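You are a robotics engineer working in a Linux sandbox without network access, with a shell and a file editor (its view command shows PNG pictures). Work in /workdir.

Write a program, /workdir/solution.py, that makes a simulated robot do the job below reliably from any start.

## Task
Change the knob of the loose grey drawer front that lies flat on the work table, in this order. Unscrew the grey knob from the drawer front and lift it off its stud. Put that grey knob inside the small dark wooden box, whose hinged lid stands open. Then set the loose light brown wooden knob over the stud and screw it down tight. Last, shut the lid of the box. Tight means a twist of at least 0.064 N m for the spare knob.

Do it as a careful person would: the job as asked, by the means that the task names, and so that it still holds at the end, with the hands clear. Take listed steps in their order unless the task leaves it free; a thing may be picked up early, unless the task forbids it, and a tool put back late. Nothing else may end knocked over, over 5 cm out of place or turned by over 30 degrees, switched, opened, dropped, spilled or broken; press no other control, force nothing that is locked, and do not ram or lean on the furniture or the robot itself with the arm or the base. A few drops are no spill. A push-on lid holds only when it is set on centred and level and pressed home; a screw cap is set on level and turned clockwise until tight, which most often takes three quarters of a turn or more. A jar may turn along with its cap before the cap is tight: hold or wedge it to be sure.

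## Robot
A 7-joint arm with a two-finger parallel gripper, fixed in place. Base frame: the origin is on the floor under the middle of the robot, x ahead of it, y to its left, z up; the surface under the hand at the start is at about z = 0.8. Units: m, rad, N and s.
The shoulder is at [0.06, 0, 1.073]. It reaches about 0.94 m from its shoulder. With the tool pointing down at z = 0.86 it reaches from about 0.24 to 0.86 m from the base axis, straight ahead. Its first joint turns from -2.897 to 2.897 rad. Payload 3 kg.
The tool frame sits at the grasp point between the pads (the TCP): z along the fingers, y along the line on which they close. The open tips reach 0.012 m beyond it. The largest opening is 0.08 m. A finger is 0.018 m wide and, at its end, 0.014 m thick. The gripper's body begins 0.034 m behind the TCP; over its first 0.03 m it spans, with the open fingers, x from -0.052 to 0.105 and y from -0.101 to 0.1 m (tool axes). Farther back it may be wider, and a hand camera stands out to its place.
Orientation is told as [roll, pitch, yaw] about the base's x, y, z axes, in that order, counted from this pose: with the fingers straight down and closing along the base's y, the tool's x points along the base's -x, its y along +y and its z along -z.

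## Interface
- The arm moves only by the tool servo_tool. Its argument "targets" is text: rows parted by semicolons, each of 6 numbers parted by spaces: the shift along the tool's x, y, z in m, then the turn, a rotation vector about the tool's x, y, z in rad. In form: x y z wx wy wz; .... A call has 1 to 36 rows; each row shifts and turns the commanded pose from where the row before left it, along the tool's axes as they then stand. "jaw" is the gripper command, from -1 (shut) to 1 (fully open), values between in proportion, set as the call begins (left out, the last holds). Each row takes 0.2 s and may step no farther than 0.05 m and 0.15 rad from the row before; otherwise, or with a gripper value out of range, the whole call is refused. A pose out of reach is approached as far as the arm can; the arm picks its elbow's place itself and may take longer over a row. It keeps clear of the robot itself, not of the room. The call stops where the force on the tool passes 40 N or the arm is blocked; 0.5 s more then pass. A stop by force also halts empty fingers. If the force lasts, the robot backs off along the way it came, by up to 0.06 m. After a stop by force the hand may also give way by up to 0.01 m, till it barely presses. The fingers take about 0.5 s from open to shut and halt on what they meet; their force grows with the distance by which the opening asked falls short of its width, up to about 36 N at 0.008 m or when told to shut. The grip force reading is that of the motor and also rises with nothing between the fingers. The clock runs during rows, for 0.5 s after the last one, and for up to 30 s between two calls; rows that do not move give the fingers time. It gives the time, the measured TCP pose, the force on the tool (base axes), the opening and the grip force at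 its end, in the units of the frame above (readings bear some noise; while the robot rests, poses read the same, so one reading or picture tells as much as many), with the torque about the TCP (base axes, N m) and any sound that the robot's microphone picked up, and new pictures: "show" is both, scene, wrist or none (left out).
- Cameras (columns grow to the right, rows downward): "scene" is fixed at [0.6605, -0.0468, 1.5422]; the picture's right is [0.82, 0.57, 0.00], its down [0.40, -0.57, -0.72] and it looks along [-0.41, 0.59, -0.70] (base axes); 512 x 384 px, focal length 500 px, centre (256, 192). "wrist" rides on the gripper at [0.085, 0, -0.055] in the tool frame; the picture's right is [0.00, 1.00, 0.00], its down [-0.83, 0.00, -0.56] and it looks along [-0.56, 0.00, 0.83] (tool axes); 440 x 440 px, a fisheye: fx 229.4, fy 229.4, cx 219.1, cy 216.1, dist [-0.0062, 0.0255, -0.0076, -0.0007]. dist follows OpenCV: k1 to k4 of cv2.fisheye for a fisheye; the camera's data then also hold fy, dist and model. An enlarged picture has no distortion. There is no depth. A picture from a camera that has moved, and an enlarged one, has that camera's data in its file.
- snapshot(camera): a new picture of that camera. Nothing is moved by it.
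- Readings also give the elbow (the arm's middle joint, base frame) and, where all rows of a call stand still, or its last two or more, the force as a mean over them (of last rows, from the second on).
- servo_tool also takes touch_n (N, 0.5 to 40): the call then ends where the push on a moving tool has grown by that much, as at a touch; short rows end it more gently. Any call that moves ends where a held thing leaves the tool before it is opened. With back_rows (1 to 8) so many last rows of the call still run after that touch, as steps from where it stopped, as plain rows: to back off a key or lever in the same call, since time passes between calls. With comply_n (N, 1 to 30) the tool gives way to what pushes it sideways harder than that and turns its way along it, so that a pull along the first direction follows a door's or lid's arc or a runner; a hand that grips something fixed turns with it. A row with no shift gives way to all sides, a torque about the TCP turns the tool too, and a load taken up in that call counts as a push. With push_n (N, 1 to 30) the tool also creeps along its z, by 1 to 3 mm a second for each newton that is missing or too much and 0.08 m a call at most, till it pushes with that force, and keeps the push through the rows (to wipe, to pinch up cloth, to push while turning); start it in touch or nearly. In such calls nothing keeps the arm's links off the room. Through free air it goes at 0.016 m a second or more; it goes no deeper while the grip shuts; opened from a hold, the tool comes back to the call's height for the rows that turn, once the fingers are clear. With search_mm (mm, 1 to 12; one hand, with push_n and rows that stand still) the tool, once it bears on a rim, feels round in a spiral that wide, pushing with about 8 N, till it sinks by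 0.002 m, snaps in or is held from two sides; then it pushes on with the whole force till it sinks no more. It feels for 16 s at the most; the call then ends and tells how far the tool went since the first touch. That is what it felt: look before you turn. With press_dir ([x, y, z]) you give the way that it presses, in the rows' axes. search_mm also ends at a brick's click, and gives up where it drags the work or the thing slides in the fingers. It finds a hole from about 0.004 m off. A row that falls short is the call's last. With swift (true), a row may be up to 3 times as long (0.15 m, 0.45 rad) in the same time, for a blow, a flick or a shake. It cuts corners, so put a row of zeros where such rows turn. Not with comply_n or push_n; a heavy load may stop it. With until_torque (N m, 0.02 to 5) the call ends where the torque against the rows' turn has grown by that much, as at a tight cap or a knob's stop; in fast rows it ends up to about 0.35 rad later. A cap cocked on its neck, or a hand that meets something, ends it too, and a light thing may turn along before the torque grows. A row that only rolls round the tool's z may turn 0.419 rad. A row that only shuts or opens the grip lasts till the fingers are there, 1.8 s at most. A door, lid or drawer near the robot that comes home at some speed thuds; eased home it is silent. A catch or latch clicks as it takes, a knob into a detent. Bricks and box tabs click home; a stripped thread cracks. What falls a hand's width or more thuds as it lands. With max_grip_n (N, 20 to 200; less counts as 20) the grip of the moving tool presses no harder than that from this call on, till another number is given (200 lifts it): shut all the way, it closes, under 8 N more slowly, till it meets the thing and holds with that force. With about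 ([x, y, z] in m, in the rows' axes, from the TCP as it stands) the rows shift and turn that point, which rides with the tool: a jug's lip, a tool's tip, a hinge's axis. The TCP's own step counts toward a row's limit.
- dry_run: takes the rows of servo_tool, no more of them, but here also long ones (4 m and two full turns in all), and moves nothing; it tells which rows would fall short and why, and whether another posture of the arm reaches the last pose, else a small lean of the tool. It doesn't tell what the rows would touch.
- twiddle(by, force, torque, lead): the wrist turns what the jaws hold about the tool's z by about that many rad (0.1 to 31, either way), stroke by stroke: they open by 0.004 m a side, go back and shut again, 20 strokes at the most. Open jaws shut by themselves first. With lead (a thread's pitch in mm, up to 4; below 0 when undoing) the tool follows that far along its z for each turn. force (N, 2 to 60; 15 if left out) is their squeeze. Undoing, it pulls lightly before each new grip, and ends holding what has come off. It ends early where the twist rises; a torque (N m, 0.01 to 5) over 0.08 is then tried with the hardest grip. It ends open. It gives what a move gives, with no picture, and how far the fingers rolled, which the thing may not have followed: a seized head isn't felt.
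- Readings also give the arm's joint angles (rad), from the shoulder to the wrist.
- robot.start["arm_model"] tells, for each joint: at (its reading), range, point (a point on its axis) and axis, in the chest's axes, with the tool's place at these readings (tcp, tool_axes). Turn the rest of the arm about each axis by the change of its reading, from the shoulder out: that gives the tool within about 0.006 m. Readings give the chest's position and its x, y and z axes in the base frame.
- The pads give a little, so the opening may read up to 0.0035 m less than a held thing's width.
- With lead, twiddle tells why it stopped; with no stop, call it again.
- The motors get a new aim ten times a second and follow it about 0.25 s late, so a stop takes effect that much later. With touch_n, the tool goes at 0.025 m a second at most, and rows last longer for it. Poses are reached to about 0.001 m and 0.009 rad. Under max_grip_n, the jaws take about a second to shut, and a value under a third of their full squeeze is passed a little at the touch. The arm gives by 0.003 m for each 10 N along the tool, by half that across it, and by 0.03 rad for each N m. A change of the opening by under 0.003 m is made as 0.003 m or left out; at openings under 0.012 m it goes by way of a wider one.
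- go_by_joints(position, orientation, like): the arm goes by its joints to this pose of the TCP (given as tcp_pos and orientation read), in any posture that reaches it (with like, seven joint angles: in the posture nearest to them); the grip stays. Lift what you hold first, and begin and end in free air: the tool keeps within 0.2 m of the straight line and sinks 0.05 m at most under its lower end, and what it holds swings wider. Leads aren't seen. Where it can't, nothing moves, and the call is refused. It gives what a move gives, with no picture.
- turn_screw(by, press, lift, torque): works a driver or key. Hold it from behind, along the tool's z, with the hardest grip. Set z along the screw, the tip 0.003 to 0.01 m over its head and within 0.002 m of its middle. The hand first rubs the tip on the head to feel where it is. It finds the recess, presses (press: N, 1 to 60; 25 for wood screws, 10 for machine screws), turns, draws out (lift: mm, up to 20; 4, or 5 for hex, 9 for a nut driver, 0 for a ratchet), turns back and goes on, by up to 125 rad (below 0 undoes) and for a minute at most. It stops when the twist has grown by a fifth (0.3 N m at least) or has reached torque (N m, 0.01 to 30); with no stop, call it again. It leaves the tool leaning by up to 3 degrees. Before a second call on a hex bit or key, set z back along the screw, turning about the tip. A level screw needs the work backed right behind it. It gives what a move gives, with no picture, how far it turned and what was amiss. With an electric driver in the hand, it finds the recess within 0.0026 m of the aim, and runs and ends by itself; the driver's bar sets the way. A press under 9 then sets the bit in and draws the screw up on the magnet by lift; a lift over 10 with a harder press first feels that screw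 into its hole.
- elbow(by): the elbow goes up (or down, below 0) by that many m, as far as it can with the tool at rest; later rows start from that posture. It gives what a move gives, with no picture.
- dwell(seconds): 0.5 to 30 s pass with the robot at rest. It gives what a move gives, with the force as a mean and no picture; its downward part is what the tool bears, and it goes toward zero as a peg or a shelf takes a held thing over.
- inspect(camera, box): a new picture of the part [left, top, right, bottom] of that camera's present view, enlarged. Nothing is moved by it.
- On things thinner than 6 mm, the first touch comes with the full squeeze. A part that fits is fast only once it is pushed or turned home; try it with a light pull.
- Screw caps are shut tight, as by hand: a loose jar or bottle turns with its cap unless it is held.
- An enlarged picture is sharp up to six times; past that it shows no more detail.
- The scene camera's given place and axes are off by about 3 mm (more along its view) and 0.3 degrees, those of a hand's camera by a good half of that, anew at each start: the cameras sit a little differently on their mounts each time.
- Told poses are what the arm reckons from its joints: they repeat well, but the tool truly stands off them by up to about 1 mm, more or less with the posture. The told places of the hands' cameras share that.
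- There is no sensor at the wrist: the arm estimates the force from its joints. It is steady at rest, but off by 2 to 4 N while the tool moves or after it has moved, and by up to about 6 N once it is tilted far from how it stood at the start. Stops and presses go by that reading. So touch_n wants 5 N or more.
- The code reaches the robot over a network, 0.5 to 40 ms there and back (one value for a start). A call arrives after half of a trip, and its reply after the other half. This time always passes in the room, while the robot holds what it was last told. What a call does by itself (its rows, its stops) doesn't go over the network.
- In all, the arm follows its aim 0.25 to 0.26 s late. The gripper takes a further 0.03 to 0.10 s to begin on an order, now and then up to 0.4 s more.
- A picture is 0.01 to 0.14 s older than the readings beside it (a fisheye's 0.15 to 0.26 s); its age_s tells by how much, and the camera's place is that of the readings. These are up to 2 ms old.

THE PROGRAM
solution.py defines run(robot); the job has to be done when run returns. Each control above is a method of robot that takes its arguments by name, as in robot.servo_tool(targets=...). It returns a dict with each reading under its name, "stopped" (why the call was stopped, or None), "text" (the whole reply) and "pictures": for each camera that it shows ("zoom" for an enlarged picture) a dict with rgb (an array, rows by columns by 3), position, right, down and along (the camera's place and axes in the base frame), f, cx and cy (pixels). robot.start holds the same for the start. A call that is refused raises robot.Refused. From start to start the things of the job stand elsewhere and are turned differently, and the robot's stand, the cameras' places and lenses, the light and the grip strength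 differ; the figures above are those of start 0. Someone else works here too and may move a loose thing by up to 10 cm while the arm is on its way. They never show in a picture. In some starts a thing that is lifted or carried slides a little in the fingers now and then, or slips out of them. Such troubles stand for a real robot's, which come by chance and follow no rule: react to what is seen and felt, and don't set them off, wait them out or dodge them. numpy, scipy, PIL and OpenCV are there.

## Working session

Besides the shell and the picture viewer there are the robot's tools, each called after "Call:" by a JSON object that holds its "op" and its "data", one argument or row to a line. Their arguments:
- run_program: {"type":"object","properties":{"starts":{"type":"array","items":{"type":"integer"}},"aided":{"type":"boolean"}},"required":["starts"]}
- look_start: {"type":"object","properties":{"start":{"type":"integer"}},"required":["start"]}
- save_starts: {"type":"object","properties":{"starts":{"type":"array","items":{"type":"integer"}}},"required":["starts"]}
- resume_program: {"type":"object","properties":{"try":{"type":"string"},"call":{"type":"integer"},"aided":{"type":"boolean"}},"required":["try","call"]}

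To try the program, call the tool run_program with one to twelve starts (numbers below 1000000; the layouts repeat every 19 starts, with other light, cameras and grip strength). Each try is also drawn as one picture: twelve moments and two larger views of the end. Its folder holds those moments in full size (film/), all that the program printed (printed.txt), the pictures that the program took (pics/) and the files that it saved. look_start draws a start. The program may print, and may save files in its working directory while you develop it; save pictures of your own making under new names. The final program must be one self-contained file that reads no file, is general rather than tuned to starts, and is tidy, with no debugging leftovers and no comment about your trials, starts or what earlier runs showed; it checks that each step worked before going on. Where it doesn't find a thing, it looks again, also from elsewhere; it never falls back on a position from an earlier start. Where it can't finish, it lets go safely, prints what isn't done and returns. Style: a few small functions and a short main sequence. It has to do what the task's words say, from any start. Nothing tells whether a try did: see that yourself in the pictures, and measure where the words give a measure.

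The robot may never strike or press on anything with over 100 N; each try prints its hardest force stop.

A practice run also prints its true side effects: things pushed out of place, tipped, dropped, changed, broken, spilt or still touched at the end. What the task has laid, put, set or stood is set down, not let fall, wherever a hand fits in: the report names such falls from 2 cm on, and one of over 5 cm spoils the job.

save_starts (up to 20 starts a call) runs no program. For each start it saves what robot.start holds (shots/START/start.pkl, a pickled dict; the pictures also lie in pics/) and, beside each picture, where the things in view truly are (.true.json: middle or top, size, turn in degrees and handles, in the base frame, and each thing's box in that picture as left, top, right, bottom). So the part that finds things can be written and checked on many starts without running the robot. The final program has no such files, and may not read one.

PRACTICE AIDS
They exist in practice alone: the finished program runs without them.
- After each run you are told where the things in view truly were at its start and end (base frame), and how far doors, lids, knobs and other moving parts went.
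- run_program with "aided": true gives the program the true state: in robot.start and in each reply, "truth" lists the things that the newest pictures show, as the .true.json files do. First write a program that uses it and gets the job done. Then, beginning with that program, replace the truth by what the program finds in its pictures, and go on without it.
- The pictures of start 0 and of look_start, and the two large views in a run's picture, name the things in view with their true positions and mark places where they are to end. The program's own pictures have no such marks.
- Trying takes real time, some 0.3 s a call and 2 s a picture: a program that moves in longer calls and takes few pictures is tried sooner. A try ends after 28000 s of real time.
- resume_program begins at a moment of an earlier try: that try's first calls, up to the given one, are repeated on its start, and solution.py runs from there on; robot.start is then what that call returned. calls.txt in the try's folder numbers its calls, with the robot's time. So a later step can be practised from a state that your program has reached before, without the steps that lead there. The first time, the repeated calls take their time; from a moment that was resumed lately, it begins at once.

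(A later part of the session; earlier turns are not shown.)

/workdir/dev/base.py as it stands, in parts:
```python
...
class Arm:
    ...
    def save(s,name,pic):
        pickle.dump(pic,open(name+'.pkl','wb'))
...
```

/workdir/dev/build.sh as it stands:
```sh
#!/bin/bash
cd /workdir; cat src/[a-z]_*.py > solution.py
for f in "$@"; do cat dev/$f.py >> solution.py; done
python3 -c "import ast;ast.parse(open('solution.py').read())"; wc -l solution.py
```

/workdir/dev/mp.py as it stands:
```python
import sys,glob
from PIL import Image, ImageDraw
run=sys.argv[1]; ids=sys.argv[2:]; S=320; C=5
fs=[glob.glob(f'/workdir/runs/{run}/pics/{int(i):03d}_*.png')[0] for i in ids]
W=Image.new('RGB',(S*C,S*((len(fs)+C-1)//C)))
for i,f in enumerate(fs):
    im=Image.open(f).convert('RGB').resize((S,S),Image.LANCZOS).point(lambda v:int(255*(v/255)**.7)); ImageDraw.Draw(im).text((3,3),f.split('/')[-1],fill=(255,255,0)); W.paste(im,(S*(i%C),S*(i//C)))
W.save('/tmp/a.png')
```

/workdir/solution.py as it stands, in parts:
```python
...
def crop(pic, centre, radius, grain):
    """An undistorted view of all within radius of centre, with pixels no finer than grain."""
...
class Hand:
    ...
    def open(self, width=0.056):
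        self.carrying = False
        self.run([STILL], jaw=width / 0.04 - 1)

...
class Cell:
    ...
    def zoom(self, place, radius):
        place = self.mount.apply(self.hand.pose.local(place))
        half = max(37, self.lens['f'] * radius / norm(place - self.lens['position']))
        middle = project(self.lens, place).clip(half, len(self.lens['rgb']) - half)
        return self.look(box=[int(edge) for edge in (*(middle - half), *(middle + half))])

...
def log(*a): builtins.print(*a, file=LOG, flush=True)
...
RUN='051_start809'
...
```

```bash
cd /workdir; cat runs/052_start809/printed.txt; cut -c1-220 runs/052_start809/log.txt | tail -45; ls runs/052_start809/pics | grep png | tr '\n' ' '; dev/build.sh; diff solution.py old/solution_051.py
```

```text
   see old OK 0.55/0.00 err 5.8 -2.9 4.4 tilt 139/78
   see old OK 0.40/0.00 err 8.3 -3.9 3.7 tilt 155/78
   see old NONE 0.26/0.00 err 19.8 -16.2 1.5 tilt 180/78
   plan 2 risk 15.93 top 0.877 to [ 0.44  0.48  0.88 -0.47 -0.09 -0.18] 2.4s
   plan 10 risk 0.16 top 0.895 to [ 0.44  0.48  0.88 -0.47 -0.09 -0.18] 0.7s
 14 t438 n11  [0.4403, 0.4784, 0.8776] [0.0, -0.197, -0.475] F [-0.5, 2.2, 0.5]  T 0.0 w 0.0558 q7 1.618  
 15 t439 n3  [0.4415, 0.4787, 0.8774] [0.0, -0.197, -0.466] F [-0.7, 2.1, -0.1]  T -0.04 w 0.0558 q7 1.607  
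 16 pic p06 zoom
   see old OK 0.37/0.00 err 1.8 0.0 1.5 tilt 0/78
   see old OK 0.56/0.00 err 5.6 -1.5 -1.2 tilt 68/78
   see old OK 0.44/0.00 err 5.8 -0.7 4.4 tilt 139/78
   see old OK 0.43/0.00 err 3.5 0.0 3.7 tilt 155/78
   see old NONE 0.30/0.00 err 2.6 1.9 1.5 tilt 180/78
   plan 2 risk 14.05 top 0.877 to [ 0.44  0.48  0.88 -0.47 -0.09 -0.18] 2.2s
   plan 10 risk 0.19 top 0.895 to [ 0.44  0.48  0.88 -0.47 -0.09 -0.18] 1.5s
 17 t446 n11  [0.4399, 0.4807, 0.8774] [-0.004, -0.199, -0.466] F [-0.6, 2.2, 0.2]  T 0.05 w 0.0558 q7 1.611  
 18 t447 n3  [0.4415, 0.4801, 0.8766] [-0.004, -0.199, -0.466] F [0.1, 1.7, 0.2]  T 0.01 w 0.0558 q7 1.609  
 19 t448 n3  [0.4443, 0.4787, 0.8579] [0.005, -0.207, -0.476] F [-0.5, 1.4, -0.2]  T 0.01 w 0.0558 q7 1.634  
 20 t452 n13 {'touch_n': 7} [0.4516, 0.4747, 0.8176] [-0.003, -0.199, -0.466] F [-0.7, 1.1, 1.1]  T 0.07 w 0.0558 q7 1.621  
 21 t453 n1 {'jaw': -1, 'max_grip_n': 30} [0.4516, 0.4746, 0.8176] [-0.003, -0.199, -0.466] F [-0.42, 1.31, 0.96] M T 0.06 w 0.0346 q7 1.621  
 22 t455 n7  [0.4416, 0.4798, 0.8673] [0.003, -0.199, -0.468] F [-0.1, 0.9, 0.1]  T 0.1 w 0.0346 q7 1.616  
held [0. 0. 0.] [-0.48 -0.11  0.87] overhang 0.02374877546642255
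===== stow bias [0. 0. 0.]
   MOVED wooden knob [0.441, 0.479, 0.816] 78.0 -> [0.432, 0.485, 0.866] 79.0 78 None
 23 pic p07 scene
   see box OK 0.73/0.00 err -0.9 -1.3 0.0
   plan 11 risk 0.07 top 0.935 to [ 0.52  0.44  0.94 -1.06  0.    0.  ] 0.9s
 24 t459 n12  [0.5246, 0.4405, 0.9347] [-0.002, -0.002, -1.057] F [-1.4, 1.8, -0.2]  T 0.0 w 0.0346 q7 1.784  
 25 t460 n3  [0.5241, 0.4395, 0.9351] [-0.002, -0.001, -1.066] F [-0.8, 2.0, 0.0]  T -0.02 w 0.0346 q7 1.792  
   MOVED wooden knob [0.432, 0.485, 0.866] 79.0 -> [0.519, 0.449, 0.936] 30.0 90 None
 26 pic p08 wrist
   see box OK 0.64/0.00 err -1.2 1.6 0.0
 27 t461 n4  [0.5345, 0.4207, 0.9348] [0.005, 0.002, -1.065] F [-1.1, 2.1, 0.2]  T 0.02 w 0.0346 q7 1.754  
 28 t467 n25 {'touch_n': 7} [0.5348, 0.4201, 0.843] [0.0, -0.002, -1.057] F [-0.8, 1.8, 0.6]  T 0.08 w 0.0345 q7 1.721  
   release tilt 150
 29 t468 n1 {'jaw': 0.25} [0.5348, 0.4201, 0.843] [0.0, -0.002, -1.057] F [-0.83, 1.76, 0.72] M T 0.08 w 0.0495 q7 1.721  
 30 t471 n13  [0.5346, 0.4204, 1.0497] [0.0, -0.002, -1.057] F [-0.3, 1.8, 0.1]  T -0.02 w 0.0495 q7 1.758  
   plan 6 risk 0.00 top 1.050 to [ 0.57  0.35  1.05 -1.06  0.    0.  ] 0.0s
 31 t473 n7  [0.5732, 0.3525, 1.05] [-0.005, 0.005, -1.066] F [-0.8, 1.8, -0.6]  T -0.03 w 0.0495 q7 1.632  
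 32 t474 n3  [0.5728, 0.3528, 1.0498] [0.0, -0.002, -1.067] F [-0.7, 1.8, -0.2]  T -0.03 w 0.0495 q7 1.639  
   MOVED wooden knob [0.519, 0.449, 0.936] 30.0 -> [0.533, 0.435, 0.824] 43.0 77 None
 33 pic p09 wrist
   see box OK 0.88/0.37 err -2.2 0.6 0.0
 34 pic p10 zoom
   see inbox OK 0.71/0.00 err 0.5 3.4 -1.2 tilt 68/77
242_wrist.png 246_wrist.png 247_zoom.png 250_zoom.png 254_zoom.png 257_zoom.png 260_zoom.png 268_scene.png 271_wrist.png 278_wrist.png 279_zoom.png 1207 solution.py
945c945
<         raise Mishap(f'the {thing.name} is not to be found where the hand can get at it')
---
>         raise Mishap(f'the {thing.name} is not to be seen')
1052,1055c1052,1053
<     overhang = cell.held.apply(np.vstack(KNOB))[:, 0].max()     # towards the box's front wall
<     ahead = np.clip(0.0315 - overhang, 0.005, 0.013)
<     hand.move(at_box(box, (ahead, 0, 0.135)))
<     if hand.feel(at_box(box, (ahead, 0, 0.0435))) > 0.015:
---
>     hand.move(at_box(box, (0.013, 0, 0.135)))
>     if hand.feel(at_box(box, (0.013, 0, 0.0435))) > 0.015:
1058c1056
<     hand.move(at_box(box, (ahead, 0, 0.25)))
---
>     hand.move(at_box(box, (0.013, 0, 0.25)))
```

```bash
cd /workdir && md5sum solution.py && wc -l solution.py && tail -12 solution.py && grep -c "Proxy\|RUN\|truth\|log(" solution.py; cp solution.py old/solution_053.py
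```

```text
1d1aa3deed82ceefa97882f2abc76b27  solution.py
1207 solution.py
        set_aside(cell)
    cell.hand.back_off()


def run(robot):
    cell = Cell(robot)
    steps = [survey, unscrew, stow, calibrate, screw_on, shut_lid]
    while steps and attempt(cell, steps[0]):
        steps.pop(0)
    if steps:
        attempt(cell, let_go)
        print('Not done:', ', '.join(step.__name__ for step in steps))
2
```

Call:
{"op": "run_program", "data": {
  "starts": [900,901,902,903,904,905,906,907,908,909]
}}

```text
start 900: the program ran to its end; ended at 957 s after 513 calls; force stops 0; side effects: none; picture: runs/053_start900/film.png
truly, at the start (base frame, m): spare drawer front middle [0.59, 0.285, 0.82], turned 90.0 degrees; wooden knob middle [0.59, 0.285, 0.845], turned 90.0 degrees; keepsake box middle [0.558, -0.059, 0.837], turned -100.0 degrees; keepsake box lid middle [0.623, -0.07, 0.925], turned to 100.0 degrees (shut 0.0, open 100.0); pine offcut middle [0.585, -0.3, 0.809], turned 90.0 degrees
truly, at the end (base frame, m): spare drawer front middle [0.594, 0.283, 0.82], turned 89.0 degrees; wooden knob middle [0.547, -0.06, 0.825], turned 15.0 degrees; keepsake box middle [0.557, -0.06, 0.837], turned -100.0 degrees; keepsake box lid middle [0.556, -0.06, 0.882], turned to -0.0 degrees (shut 0.0, open 100.0); wood chip middle [0.69, -0.125, 0.802], turned 105.0 degrees; wood chip middle [0.53, -0.152, 0.802], turned 17.0 degrees; sanding block middle [0.74, -0.19, 0.815], turned 95.0 degrees; pine offcut middle [0.585, -0.3, 0.809], turned 90.0 degrees; sander switch middle [0.734, -0.348, 0.879], slid to 0.0 (shut 0.0, open 0.014); paint brush middle [0.865, -0.02, 0.808], turned 88.0 degrees; linen spray bottle trigger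 middle [0.849, 0.2, 0.98], turned to -0.0 degrees (shut 0.0, open 20.0); palm sander middle [0.793, -0.355, 0.865], turned -90.0 degrees; lid middle [0.99, -0.1, 0.899], turned -90.0 degrees; wood chip middle [0.675, -0.385, 0.802], turned 43.0 degrees; spare knob middle [0.594, 0.283, 0.845], turned 118.0 degrees; linen spray bottle middle [0.88, 0.2, 0.912], turned 0.0 degrees
truly, parts that move: keepsake box lid turns from 0 (shut) to 100 (open) degrees: 100 at the start, -0 to 100 on the way, -0 at the end; desk fan vanes turns from 0 (shut) to 180 (open) degrees: 0 at the start, 0 to 0 on the way, 0 at the end; linen spray bottle trigger turns from 0 (shut) to 20 (open) degrees: -0 at the start, -0 to -0 on the way, -0 at the end; surface cleaner bottle trigger turns from 0 (shut) to 20 (open) degrees: -0 at the start, -0 to -0 on the way, -0 at the end; sander switch slides from 0 (shut) to 14 (open) mm: 0 at the start, 0 to 0 on the way, 0 at the end; desk fan speed dial turns from 0 (shut) to 120 (open) degrees: 0 at the start, 0 to 0 on the way, 0 at the end

start 901: the program ran to its end; ended at 1064 s after 548 calls; force stops 0; side effects: none; picture: runs/053_start901/film.png
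truly, at the start (base frame, m): spare drawer front middle [0.251, 0.654, 0.82], turned 135.0 degrees; wooden knob middle [0.251, 0.654, 0.845], turned 135.0 degrees; keepsake box middle [0.395, 0.379, 0.837], turned -155.0 degrees; keepsake box lid middle [0.423, 0.319, 0.925], turned to 100.0 degrees (shut 0.0, open 100.0); pine offcut middle [0.661, 0.237, 0.809], turned 135.0 degrees
truly, at the end (base frame, m): spare drawer front middle [0.249, 0.653, 0.82], turned 132.0 degrees; wooden knob middle [0.385, 0.387, 0.825], turned -34.0 degrees; keepsake box middle [0.392, 0.38, 0.837], turned -154.0 degrees; keepsake box lid middle [0.392, 0.38, 0.882], turned to -0.0 degrees (shut 0.0, open 100.0); wood chip middle [0.518, 0.303, 0.802], turned 62.0 degrees; wood chip middle [0.611, 0.435, 0.802], turned 150.0 degrees; pine offcut middle [0.661, 0.237, 0.809], turned 135.0 degrees; outer table drawer middle [0.447, 0.249, 0.685], slid to 0.0 (shut 0.0, open 0.32); sanding block middle [0.693, 0.424, 0.815], turned 140.0 degrees; sander switch middle [0.8, 0.308, 0.879], slid to 0.0 (shut 0.0, open 0.014); spare knob middle [0.249, 0.653, 0.845], turned 113.0 degrees
truly, parts that move: keepsake box lid turns from 0 (shut) to 100 (open) degrees: 100 at the start, -0 to 100 on the way, -0 at the end; linen spray bottle trigger turns from 0 (shut) to 20 (open) degrees: -0 at the start, -0 to -0 on the way, -0 at the end; desk fan vanes turns from 0 (shut) to 180 (open) degrees: 0 at the start, 0 to 0 on the way, 0 at the end; surface cleaner bottle trigger turns from 0 (shut) to 20 (open) degrees: -0 at the start, -0 to -0 on the way, -0 at the end; sander switch slides from 0 (shut) to 14 (open) mm: 0 at the start, 0 to 0 on the way, 0 at the end; desk fan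 speed dial turns from 0 (shut) to 120 (open) degrees: 0 at the start, 0 to 0 on the way, 0 at the end; outer table drawer slides from 0 (shut) to 320 (open) mm: 0 at the start, 0 to 0 on the way, 0 at the end
unscrew: the knob has slid in the fingers

start 902: the program ran to its end; ended at 1221 s after 769 calls; force stops 0; side effects: none; picture: runs/053_start902/film.png
truly, at the start (base frame, m): spare drawer front middle [0.322, 0.654, 0.82], turned 135.0 degrees; wooden knob middle [0.322, 0.654, 0.845], turned 135.0 degrees; keepsake box middle [0.468, 0.434, 0.837], turned -75.0 degrees; keepsake box lid middle [0.532, 0.451, 0.925], turned to 100.0 degrees (shut 0.0, open 100.0)
truly, at the end (base frame, m): spare drawer front middle [0.328, 0.654, 0.82], turned 130.0 degrees; wooden knob middle [0.454, 0.429, 0.825], turned 50.0 degrees; keepsake box middle [0.466, 0.434, 0.837], turned -76.0 degrees; keepsake box lid middle [0.465, 0.434, 0.882], turned to -0.0 degrees (shut 0.0, open 100.0); wood chip middle [0.589, 0.303, 0.802], turned 62.0 degrees; sanding block middle [0.764, 0.424, 0.815], turned 140.0 degrees; linen spray bottle trigger middle [0.565, 0.777, 0.98], turned to -0.0 degrees (shut 0.0, open 20.0); spare knob middle [0.328, 0.654, 0.845], turned 135.0 degrees; paint brush middle [0.732, 0.633, 0.808], turned 133.0 degrees; pine offcut middle [0.732, 0.237, 0.809], turned 135.0 degrees; linen spray bottle middle [0.587, 0.799, 0.912], turned 45.0 degrees; sander switch middle [0.871, 0.308, 0.879], slid to 0.0 (shut 0.0, open 0.014); surface cleaner bottle trigger middle [0.66, 0.844, 1.025], turned to -0.0 degrees (shut 0.0, open 20.0); lid middle [0.877, 0.665, 0.899], turned -45.0 degrees; palm sander middle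 [0.917, 0.345, 0.865], turned -45.0 degrees; rinsing jar middle [0.781, 0.76, 0.867], turned 45.0 degrees
truly, parts that move: keepsake box lid turns from 0 (shut) to 100 (open) degrees: 100 at the start, -0 to 100 on the way, -0 at the end; linen spray bottle trigger turns from 0 (shut) to 20 (open) degrees: -0 at the start, -0 to -0 on the way, -0 at the end; surface cleaner bottle trigger turns from 0 (shut) to 20 (open) degrees: -0 at the start, -0 to -0 on the way, -0 at the end; desk fan vanes turns from 0 (shut) to 180 (open) degrees: 0 at the start, 0 to 0 on the way, 0 at the end; desk fan speed dial turns from 0 (shut) to 120 (open) degrees: 0 at the start, 0 to 0 on the way, 0 at the end; sander switch slides from 0 (shut) to 14 (open) mm: 0 at the start, 0 to 0 on the way, 0 at the end

start 903: the program ran to its end; ended at 1169 s after 691 calls; force stops 0; side effects: none; picture: runs/053_start903/film.png
truly, at the start (base frame, m): spare drawer front middle [0.287, 0.619, 0.82], turned 135.0 degrees; wooden knob middle [0.287, 0.619, 0.845], turned 135.0 degrees; keepsake box middle [0.389, 0.375, 0.837], turned 122.0 degrees; keepsake box lid middle [0.333, 0.339, 0.925], turned to 100.0 degrees (shut 0.0, open 100.0)
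truly, at the end (base frame, m): spare drawer front middle [0.284, 0.619, 0.82], turned 119.0 degrees; wooden knob middle [0.399, 0.384, 0.825], turned -114.0 degrees; keepsake box middle [0.39, 0.375, 0.837], turned 122.0 degrees; keepsake box lid middle [0.391, 0.376, 0.882], turned to -0.0 degrees (shut 0.0, open 100.0); wood chip middle [0.553, 0.268, 0.802], turned 62.0 degrees; spare knob middle [0.284, 0.619, 0.845], turned 145.0 degrees
truly, parts that move: keepsake box lid turns from 0 (shut) to 100 (open) degrees: 100 at the start, -0 to 100 on the way, -0 at the end; linen spray bottle trigger turns from 0 (shut) to 20 (open) degrees: -0 at the start, -0 to -0 on the way, -0 at the end; surface cleaner bottle trigger turns from 0 (shut) to 20 (open) degrees: -0 at the start, -0 to -0 on the way, -0 at the end; desk fan vanes turns from 0 (shut) to 180 (open) degrees: 0 at the start, 0 to 0 on the way, 0 at the end; desk fan speed dial turns from 0 (shut) to 120 (open) degrees: 0 at the start, 0 to 0 on the way, 0 at the end

start 904: the program ran to its end; ended at 875 s after 454 calls; force stops 0; side effects: none; picture: runs/053_start904/film.png
truly, at the start (base frame, m): spare drawer front middle [0.286, 0.548, 0.82], turned 135.0 degrees; wooden knob middle [0.286, 0.548, 0.845], turned 135.0 degrees; keepsake box middle [0.54, 0.412, 0.837], turned -152.0 degrees; keepsake box lid middle [0.571, 0.354, 0.925], turned to 100.0 degrees (shut 0.0, open 100.0)
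truly, at the end (base frame, m): spare drawer front middle [0.288, 0.543, 0.82], turned 127.0 degrees; wooden knob middle [0.531, 0.421, 0.825], turned -9.0 degrees; keepsake box middle [0.536, 0.412, 0.837], turned -150.0 degrees; keepsake box lid middle [0.536, 0.413, 0.882], turned to -0.0 degrees (shut 0.0, open 100.0); wood chip middle [0.647, 0.329, 0.802], turned 150.0 degrees; sanding block middle [0.728, 0.318, 0.815], turned 140.0 degrees; paint brush middle [0.697, 0.527, 0.808], turned 133.0 degrees; linen spray bottle trigger middle [0.53, 0.671, 0.98], turned to -0.0 degrees (shut 0.0, open 20.0); pine offcut middle [0.697, 0.131, 0.809], turned 135.0 degrees; lid middle [0.842, 0.558, 0.899], turned -45.0 degrees; palm sander middle [0.882, 0.238, 0.865], turned -45.0 degrees; linen spray bottle middle [0.552, 0.693, 0.912], turned 45.0 degrees; surface cleaner bottle trigger middle [0.625, 0.738, 1.025], turned to -0.0 degrees (shut 0.0, open 20.0); spare knob middle [0.288, 0.543, 0.845], turned 134.0 degrees; paint jar middle [0.842, 0.558, 0.851], turned -45.0 degrees; rinsing jar middle [0.746, 0.654, 0.867], turned 45.0 degrees
truly, parts that move: keepsake box lid turns from 0 (shut) to 100 (open) degrees: 100 at the start, -0 to 100 on the way, -0 at the end; desk fan vanes turns from 0 (shut) to 180 (open) degrees: 0 at the start, 0 to 0 on the way, 0 at the end; linen spray bottle trigger turns from 0 (shut) to 20 (open) degrees: -0 at the start, -0 to -0 on the way, -0 at the end; surface cleaner bottle trigger turns from 0 (shut) to 20 (open) degrees: -0 at the start, -0 to -0 on the way, -0 at the end; sander switch slides from 0 (shut) to 14 (open) mm: 0 at the start, 0 to 0 on the way, 0 at the end; desk fan speed dial turns from 0 (shut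) to 120 (open) degrees: 0 at the start, 0 to 0 on the way, 0 at the end

start 905: the program ran to its end; ended at 1201 s after 709 calls; force stops 0; side effects: none; picture: runs/053_start905/film.png
truly, at the start (base frame, m): spare drawer front middle [0.322, 0.654, 0.82], turned 135.0 degrees; wooden knob middle [0.322, 0.654, 0.845], turned 135.0 degrees; keepsake box middle [0.482, 0.349, 0.837], turned 103.0 degrees; keepsake box lid middle [0.418, 0.334, 0.925], turned to 100.0 degrees (shut 0.0, open 100.0)
truly, at the end (base frame, m): spare drawer front middle [0.323, 0.652, 0.82], turned 130.0 degrees; wooden knob middle [0.497, 0.354, 0.825], turned -129.0 degrees; keepsake box middle [0.484, 0.351, 0.837], turned 105.0 degrees; keepsake box lid middle [0.485, 0.351, 0.882], turned to -0.0 degrees (shut 0.0, open 100.0); wood chip middle [0.589, 0.303, 0.802], turned 62.0 degrees; spare knob middle [0.323, 0.652, 0.845], turned 135.0 degrees; pine offcut middle [0.732, 0.237, 0.809], turned 135.0 degrees; sanding block middle [0.764, 0.424, 0.815], turned 140.0 degrees
truly, parts that move: keepsake box lid turns from 0 (shut) to 100 (open) degrees: 100 at the start, -0 to 100 on the way, -0 at the end; linen spray bottle trigger turns from 0 (shut) to 20 (open) degrees: -0 at the start, -0 to -0 on the way, -0 at the end; sander switch slides from 0 (shut) to 14 (open) mm: 0 at the start, 0 to 0 on the way, 0 at the end; surface cleaner bottle trigger turns from 0 (shut) to 20 (open) degrees: -0 at the start, -0 to -0 on the way, -0 at the end; desk fan vanes turns from 0 (shut) to 180 (open) degrees: 0 at the start, 0 to 0 on the way, 0 at the end; desk fan speed dial turns from 0 (shut) to 120 (open) degrees: 0 at the start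, 0 to 0 on the way, 0 at the end
screw_on: the drawer front had turned along with the knob

start 906: the program ran to its end; ended at 1056 s after 543 calls; force stops 0; side effects: none; picture: runs/053_start906/film.png
truly, at the start (base frame, m): spare drawer front middle [0.286, 0.619, 0.82], turned 135.0 degrees; wooden knob middle [0.286, 0.619, 0.845], turned 135.0 degrees; keepsake box middle [0.514, 0.469, 0.837], turned 67.0 degrees; keepsake box lid middle [0.453, 0.495, 0.925], turned to 100.0 degrees (shut 0.0, open 100.0)
truly, at the end (base frame, m): spare drawer front middle [0.285, 0.622, 0.82], turned 133.0 degrees; wooden knob middle [0.526, 0.465, 0.825], turned -179.0 degrees; keepsake box middle [0.515, 0.468, 0.837], turned 66.0 degrees; keepsake box lid middle [0.516, 0.468, 0.882], turned to -0.0 degrees (shut 0.0, open 100.0); linen spray bottle trigger middle [0.53, 0.742, 0.98], turned to -0.0 degrees (shut 0.0, open 20.0); spare knob middle [0.285, 0.622, 0.845], turned 42.0 degrees; wood chip middle [0.647, 0.4, 0.802], turned 150.0 degrees; linen spray bottle middle [0.552, 0.764, 0.912], turned 45.0 degrees; wood chip middle [0.553, 0.268, 0.802], turned 62.0 degrees; paint brush middle [0.697, 0.598, 0.808], turned 133.0 degrees; surface cleaner bottle trigger middle [0.625, 0.808, 1.025], turned to -0.0 degrees (shut 0.0, open 20.0); sanding block middle [0.728, 0.389, 0.815], turned 140.0 degrees; cleaning sponge middle [0.325, 0.806, 0.816]; rinsing jar middle [0.746, 0.725, 0.867], turned 45.0 degrees; surface cleaner bottle middle [0.651, 0.834, 0.935], turned 45.0 degrees; desk fan vanes middle [0.441, 0.929, 1.065], turned to 0.0 degrees (shut 0.0, open 180.0)
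truly, parts that move: keepsake box lid turns from 0 (shut) to 100 (open) degrees: 100 at the start, -0 to 100 on the way, -0 at the end; sander switch slides from 0 (shut) to 14 (open) mm: 0 at the start, 0 to 0 on the way, 0 at the end; linen spray bottle trigger turns from 0 (shut) to 20 (open) degrees: -0 at the start, -0 to -0 on the way, -0 at the end; surface cleaner bottle trigger turns from 0 (shut) to 20 (open) degrees: -0 at the start, -0 to -0 on the way, -0 at the end; desk fan vanes turns from 0 (shut) to 180 (open) degrees: 0 at the start, 0 to 0 on the way, 0 at the end; desk fan speed dial turns from 0 (shut) to 120 (open) degrees: 0 at the start, 0 to 0 on the way, 0 at the end
screw_on: the wooden knob has to be stood up first

start 907: the program ran to its end; ended at 1001 s after 557 calls; force stops 0; side effects: none; picture: runs/053_start907/film.png
truly, at the start (base frame, m): spare drawer front middle [0.287, 0.619, 0.82], turned 135.0 degrees; wooden knob middle [0.287, 0.619, 0.845], turned 135.0 degrees; keepsake box middle [0.51, 0.462, 0.837], turned -25.0 degrees; keepsake box lid middle [0.538, 0.522, 0.925], turned to 100.0 degrees (shut 0.0, open 100.0)
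truly, at the end (base frame, m): spare drawer front middle [0.28, 0.62, 0.82], turned 131.0 degrees; wooden knob middle [0.501, 0.452, 0.825], turned 101.0 degrees; keepsake box middle [0.508, 0.461, 0.837], turned -25.0 degrees; keepsake box lid middle [0.508, 0.461, 0.882], turned to -0.0 degrees (shut 0.0, open 100.0); linen spray bottle trigger middle [0.53, 0.742, 0.98], turned to -0.0 degrees (shut 0.0, open 20.0); linen spray bottle middle [0.552, 0.764, 0.912], turned 45.0 degrees; paint brush middle [0.697, 0.597, 0.808], turned 133.0 degrees; wood chip middle [0.647, 0.4, 0.802], turned 150.0 degrees; sanding block middle [0.728, 0.389, 0.815], turned 140.0 degrees; spare knob middle [0.28, 0.62, 0.845], turned 174.0 degrees; rinsing jar middle [0.746, 0.725, 0.867], turned 45.0 degrees; lid middle [0.842, 0.629, 0.899], turned -45.0 degrees; wood chip middle [0.553, 0.268, 0.802], turned 62.0 degrees; surface cleaner bottle middle [0.651, 0.834, 0.935], turned 45.0 degrees; paint jar middle [0.842, 0.629, 0.851], turned -45.0 degrees; desk fan vanes middle [0.441, 0.929, 1.065], turned to 0.0 degrees (shut 0.0, open 180.0)
truly, parts that move: keepsake box lid turns from 0 (shut) to 100 (open) degrees: 100 at the start, -0 to 100 on the way, -0 at the end; linen spray bottle trigger turns from 0 (shut) to 20 (open) degrees: -0 at the start, -0 to -0 on the way, -0 at the end; desk fan vanes turns from 0 (shut) to 180 (open) degrees: 0 at the start, 0 to 0 on the way, 0 at the end; sander switch slides from 0 (shut) to 14 (open) mm: 0 at the start, 0 to 0 on the way, 0 at the end; surface cleaner bottle trigger turns from 0 (shut) to 20 (open) degrees: -0 at the start, -0 to -0 on the way, -0 at the end; desk fan speed dial turns from 0 (shut) to 120 (open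) degrees: 0 at the start, 0 to 0 on the way, 0 at the end

start 908: the program ran to its end; ended at 964 s after 529 calls; force stops 0; side effects: none; picture: runs/053_start908/film.png
truly, at the start (base frame, m): spare drawer front middle [0.251, 0.583, 0.82], turned 135.0 degrees; wooden knob middle [0.251, 0.583, 0.845], turned 135.0 degrees; keepsake box middle [0.475, 0.475, 0.837], turned -119.0 degrees; keepsake box lid middle [0.533, 0.443, 0.925], turned to 100.0 degrees (shut 0.0, open 100.0)
truly, at the end (base frame, m): spare drawer front middle [0.248, 0.58, 0.82], turned 121.0 degrees; wooden knob middle [0.462, 0.479, 0.825], turned 6.0 degrees; keepsake box middle [0.473, 0.473, 0.837], turned -118.0 degrees; keepsake box lid middle [0.472, 0.473, 0.882], turned to -0.0 degrees (shut 0.0, open 100.0); sanding block middle [0.693, 0.353, 0.815], turned 140.0 degrees; paint brush middle [0.661, 0.562, 0.808], turned 133.0 degrees; wood chip middle [0.518, 0.232, 0.802], turned 62.0 degrees; linen spray bottle middle [0.516, 0.728, 0.912], turned 45.0 degrees; lid middle [0.806, 0.594, 0.899], turned -45.0 degrees; rinsing jar middle [0.711, 0.689, 0.867], turned 45.0 degrees; paint jar middle [0.806, 0.594, 0.851], turned -45.0 degrees; sander switch middle [0.8, 0.237, 0.879], slid to 0.0 (shut 0.0, open 0.014); spare knob middle [0.248, 0.58, 0.845], turned 23.0 degrees; pine offcut middle [0.661, 0.166, 0.809], turned 135.0 degrees; surface cleaner bottle middle [0.615, 0.799, 0.935], turned 45.0 degrees; palm sander middle [0.847, 0.274, 0.865], turned -45.0 degrees
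truly, parts that move: keepsake box lid turns from 0 (shut) to 100 (open) degrees: 100 at the start, -0 to 100 on the way, -0 at the end; desk fan vanes turns from 0 (shut) to 180 (open) degrees: 0 at the start, 0 to 0 on the way, 0 at the end; linen spray bottle trigger turns from 0 (shut) to 20 (open) degrees: -0 at the start, -0 to -0 on the way, -0 at the end; surface cleaner bottle trigger turns from 0 (shut) to 20 (open) degrees: -0 at the start, -0 to -0 on the way, -0 at the end; desk fan speed dial turns from 0 (shut) to 120 (open) degrees: 0 at the start, 0 to 0 on the way, 0 at the end; sander switch slides from 0 (shut) to 14 (open) mm: 0 at the start, 0 to 0 on the way, 0 at the end
screw_on: the wooden knob has to be stood up first

start 909: the program ran to its end; ended at 923 s after 493 calls; force stops 0; side effects: none; picture: runs/053_start909/film.png
truly, at the start (base frame, m): spare drawer front middle [0.287, 0.619, 0.82], turned 135.0 degrees; wooden knob middle [0.287, 0.619, 0.845], turned 135.0 degrees; keepsake box middle [0.503, 0.363, 0.837], turned -120.0 degrees; keepsake box lid middle [0.56, 0.329, 0.925], turned to 100.0 degrees (shut 0.0, open 100.0)
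truly, at the end (base frame, m): spare drawer front middle [0.283, 0.62, 0.82], turned 132.0 degrees; wooden knob middle [0.489, 0.369, 0.825], turned 7.0 degrees; keepsake box middle [0.5, 0.363, 0.837], turned -120.0 degrees; keepsake box lid middle [0.5, 0.363, 0.882], turned to -0.0 degrees (shut 0.0, open 100.0); wood chip middle [0.553, 0.268, 0.802], turned 62.0 degrees; wood chip middle [0.647, 0.4, 0.802], turned 150.0 degrees; sanding block middle [0.728, 0.389, 0.815], turned 140.0 degrees; pine offcut middle [0.697, 0.201, 0.809], turned 135.0 degrees; sander switch middle [0.836, 0.272, 0.879], slid to 0.0 (shut 0.0, open 0.014); palm sander middle [0.882, 0.309, 0.865], turned -45.0 degrees; paint brush middle [0.697, 0.597, 0.808], turned 133.0 degrees; linen spray bottle trigger middle [0.53, 0.742, 0.98], turned to -0.0 degrees (shut 0.0, open 20.0); lid middle [0.842, 0.629, 0.899], turned -45.0 degrees; stirring stick middle [0.909, 0.47, 0.802], turned 138.0 degrees
truly, parts that move: keepsake box lid turns from 0 (shut) to 100 (open) degrees: 100 at the start, -0 to 100 on the way, -0 at the end; linen spray bottle trigger turns from 0 (shut) to 20 (open) degrees: -0 at the start, -0 to -0 on the way, -0 at the end; desk fan vanes turns from 0 (shut) to 180 (open) degrees: 0 at the start, 0 to 0 on the way, 0 at the end; surface cleaner bottle trigger turns from 0 (shut) to 20 (open) degrees: -0 at the start, -0 to -0 on the way, -0 at the end; sander switch slides from 0 (shut) to 14 (open) mm: 0 at the start, 0 to 0 on the way, 0 at the end; desk fan speed dial turns from 0 (shut) to 120 (open) degrees: 0 at the start, 0 to 0 on the way, 0 at the end
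```

```bash
cd /workdir && md5sum solution.py runs/053_start900/solution.py && grep -n "Proxy\|RUN\|truth\|log(" solution.py; python3 - <<'EOF'
from PIL import Image, ImageDraw
import glob
W=Image.new('RGB',(5*400,2*300))
for i,s in enumerate(range(900,910)):
    im=Image.open(f'runs/053_start{s}/film.png').convert('RGB').crop((53,600,586,1000)).resize((400,300)); ImageDraw.Draw(im).text((4,4),str(s),fill=(255,0,0)); W.paste(im,(400*(i%5),300*(i//5)))
W.save('/tmp/ends.png')
W=Image.new('RGB',(5*400,2*400))
for i,s in enumerate(range(900,910)):
    fs=sorted(glob.glob(f'runs/053_start{s}/pics/*zoom.png'),key=lambda f:int(f.split('/')[-1].split('_')[0]))
    im=Image.open(fs[-2]).convert('RGB').resize((400,400)); ImageDraw.Draw(im).text((4,4),str(s)+' '+fs[-2].split('/')[-1],fill=(255,255,0)); W.paste(im,(400*(i%5),400*(i//5)))
W.save('/tmp/knobs.png')
EOF
for s in 906 908; do ls runs/053_start$s/pics | grep png | tr '\n' ' '; echo; done
```

```text
1d1aa3deed82ceefa97882f2abc76b27  solution.py
1d1aa3deed82ceefa97882f2abc76b27  runs/053_start900/solution.py
180:    image = np.log(pic['rgb'].astype(np.float32) + 8) @ mix.T
204:    return np.log(blur(light, 1.5) / blur(light, 4)).clip(-0.01, 0.01)
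000_scene.png 000_wrist.png 001_scene.png 002_wrist.png 004_scene.png 008_wrist.png 012_wrist.png 016_wrist.png 022_wrist.png 025_wrist.png 029_wrist.png 033_wrist.png 036_wrist.png 040_wrist.png 044_wrist.png 047_wrist.png 052_wrist.png 056_zoom.png 198_wrist.png 200_wrist.png 210_wrist.png 212_wrist.png 222_wrist.png 224_wrist.png 234_wrist.png 236_wrist.png 238_scene.png 242_wrist.png 250_wrist.png 251_zoom.png 254_wrist.png 257_zoom.png 261_zoom.png 264_zoom.png 267_zoom.png 270_zoom.png 275_wrist.png 278_zoom.png 281_zoom.png 285_zoom.png 288_zoom.png 307_wrist.png 310_zoom.png 313_zoom.png 322_zoom.png 326_zoom.png 329_zoom.png 332_wrist.png 334_wrist.png 340_zoom.png 570_wrist.png 573_zoom.png 577_wrist.png 580_wrist.png 581_zoom.png 593_wrist.png 
000_scene.png 000_wrist.png 001_scene.png 008_wrist.png 012_wrist.png 015_wrist.png 019_wrist.png 022_wrist.png 026_wrist.png 030_wrist.png 033_wrist.png 038_wrist.png 042_zoom.png 190_wrist.png 192_wrist.png 201_wrist.png 203_wrist.png 213_wrist.png 215_wrist.png 225_wrist.png 227_wrist.png 229_scene.png 233_wrist.png 241_wrist.png 242_zoom.png 245_wrist.png 249_zoom.png 252_zoom.png 255_zoom.png 258_zoom.png 261_zoom.png 265_wrist.png 268_zoom.png 271_zoom.png 289_wrist.png 292_zoom.png 295_zoom.png 305_zoom.png 308_zoom.png 311_zoom.png 314_wrist.png 316_wrist.png 323_zoom.png 559_wrist.png 562_zoom.png 565_wrist.png 568_wrist.png 569_zoom.png 581_wrist.png 
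```

View /tmp/ends.png

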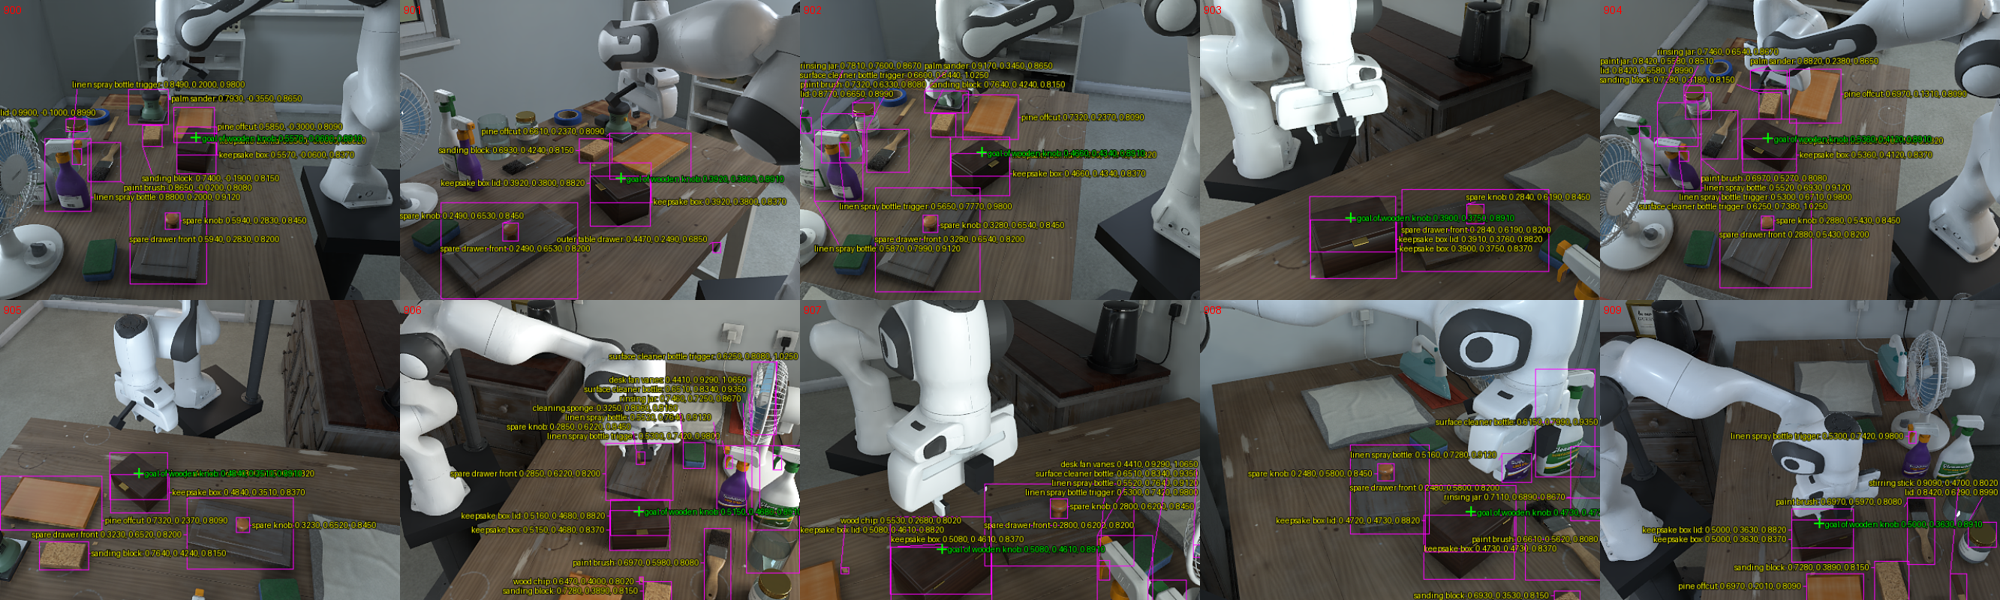

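View /tmp/knobs.png

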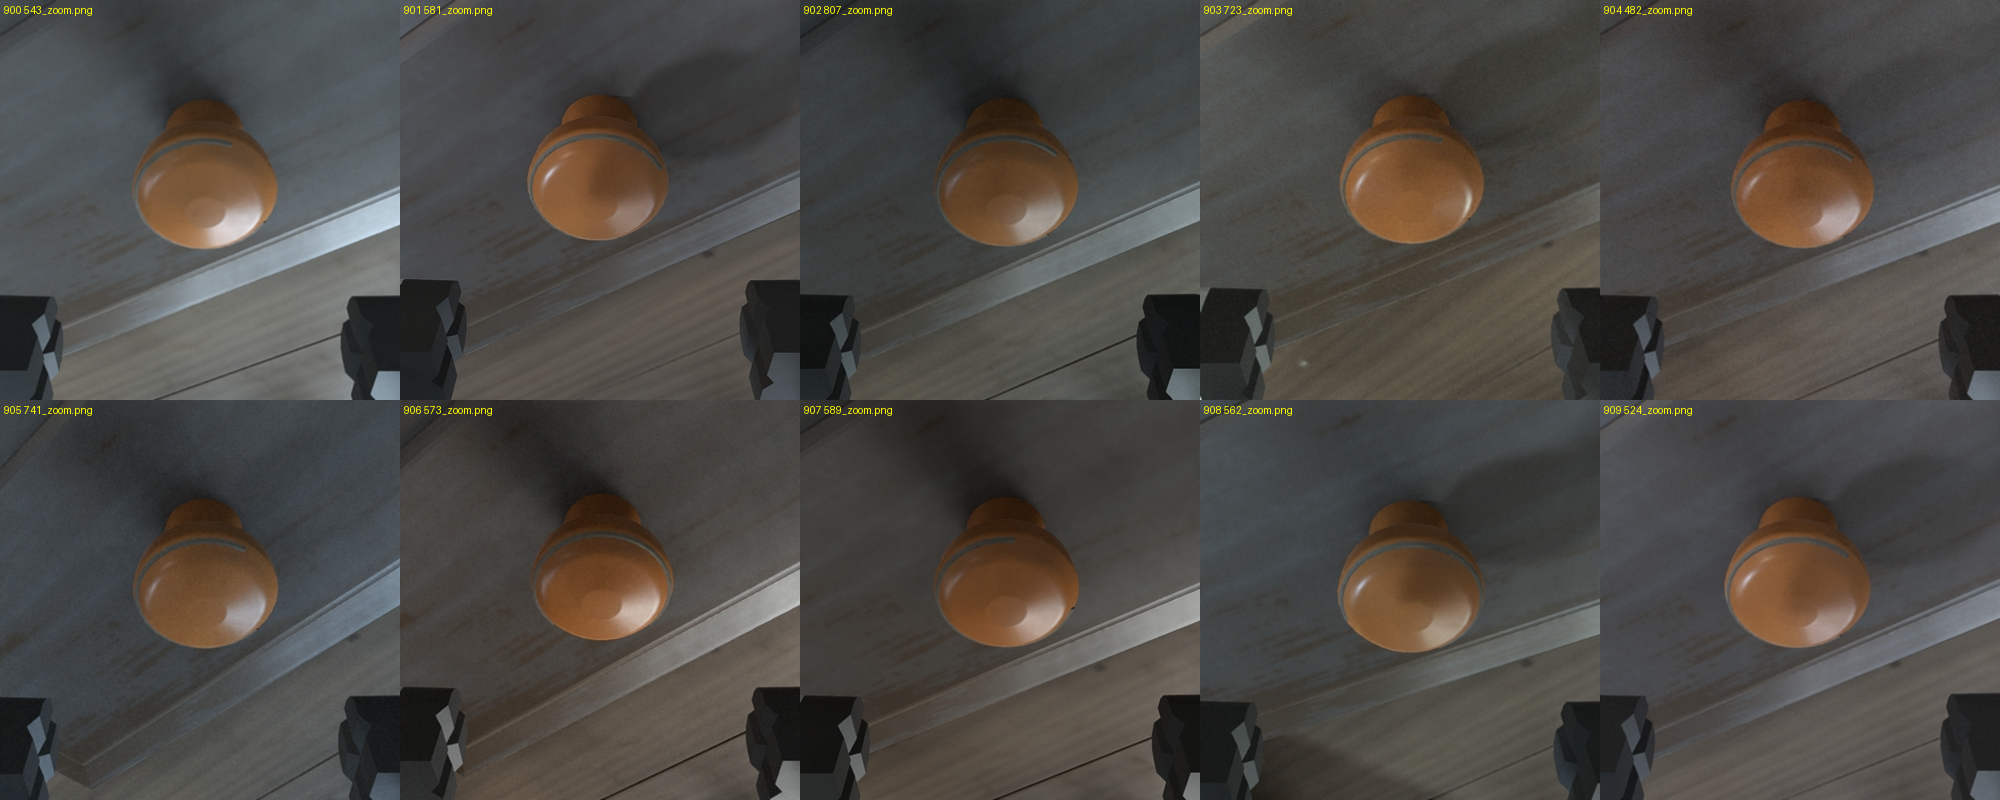

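```bash
cd /workdir && python3 dev/mp.py 053_start906 0 36 275 278 281 285 288 307 310 313 && cp /tmp/a.png /tmp/b.png && python3 dev/mp.py 053_start908 0 26 265 268 271 289 292 295 && python3 - <<'EOF'
from PIL import Image
a,b=Image.open('/tmp/b.png'),Image.open('/tmp/a.png')
W=Image.new('RGB',(a.width,a.height+b.height)); W.paste(a,(0,0)); W.paste(b,(0,a.height)); W.save('/tmp/c.png')
EOF
```

```text
(no output)
```

View /tmp/c.png

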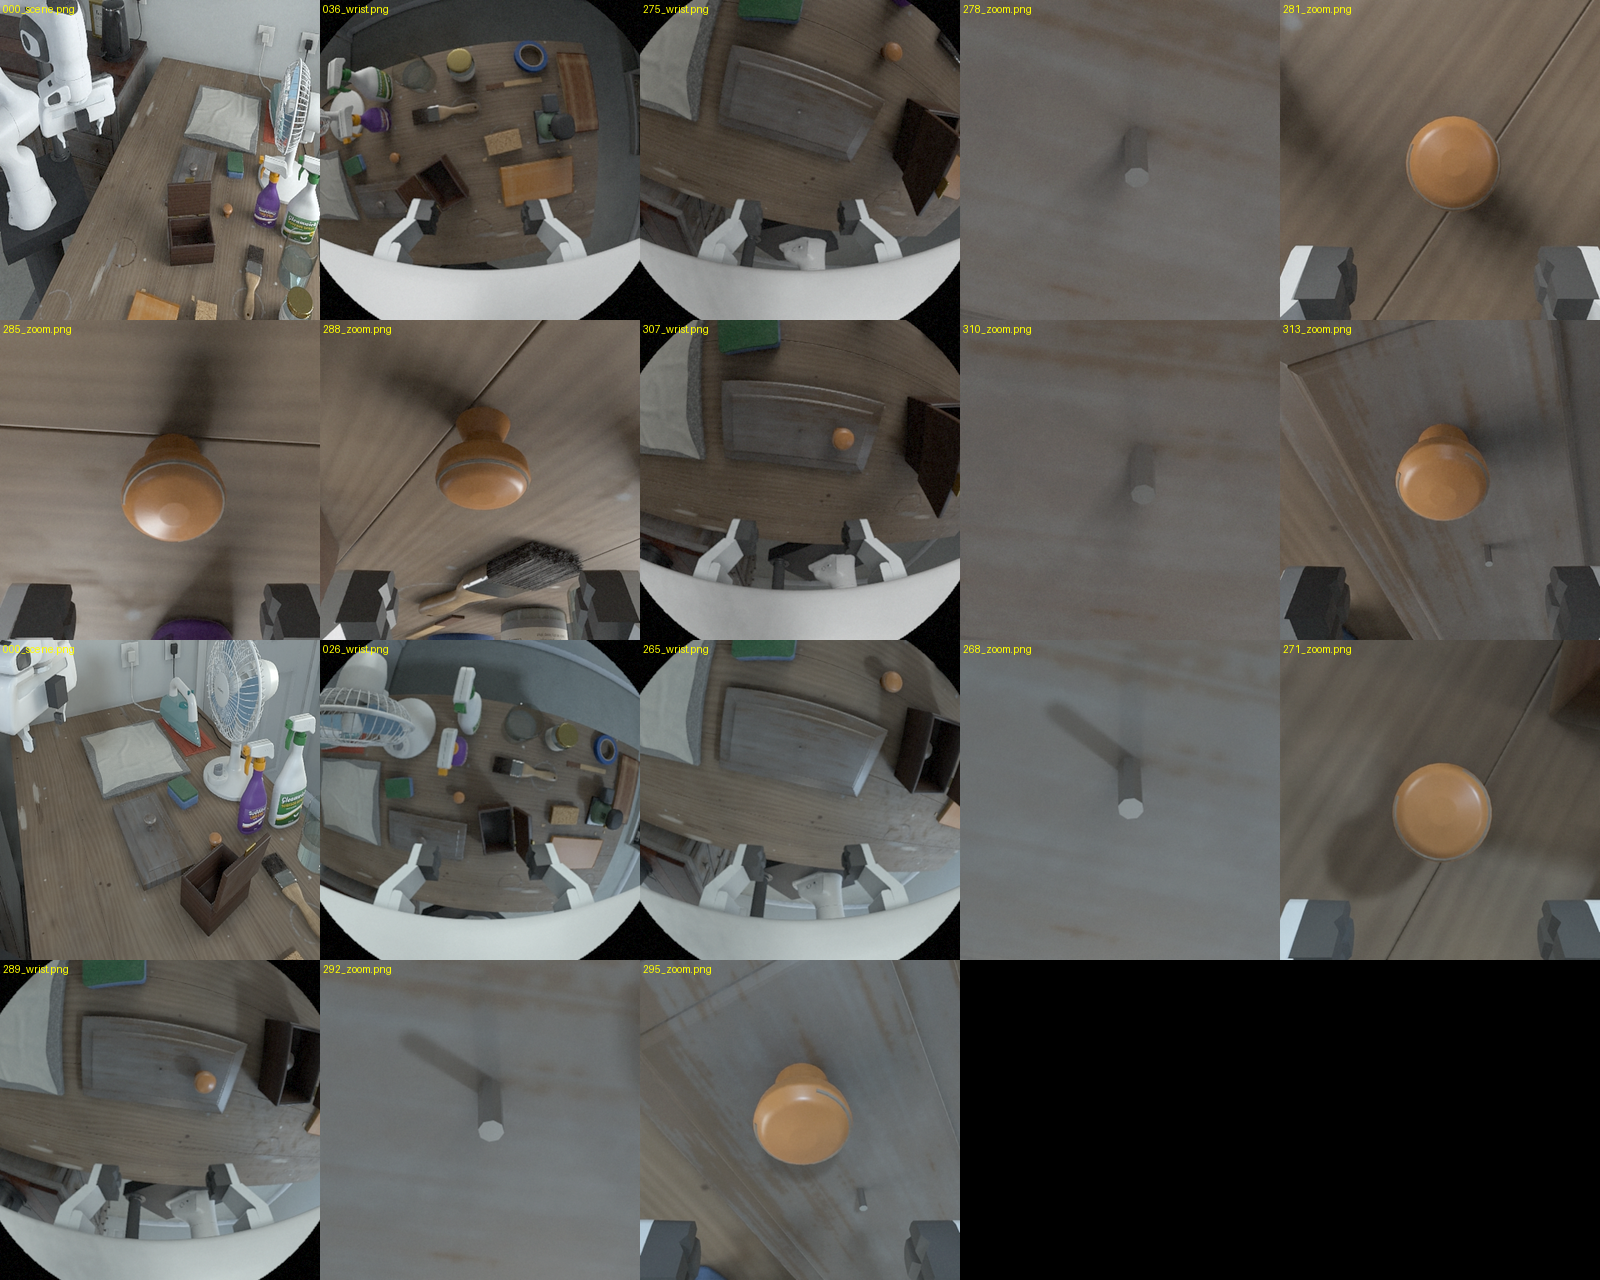

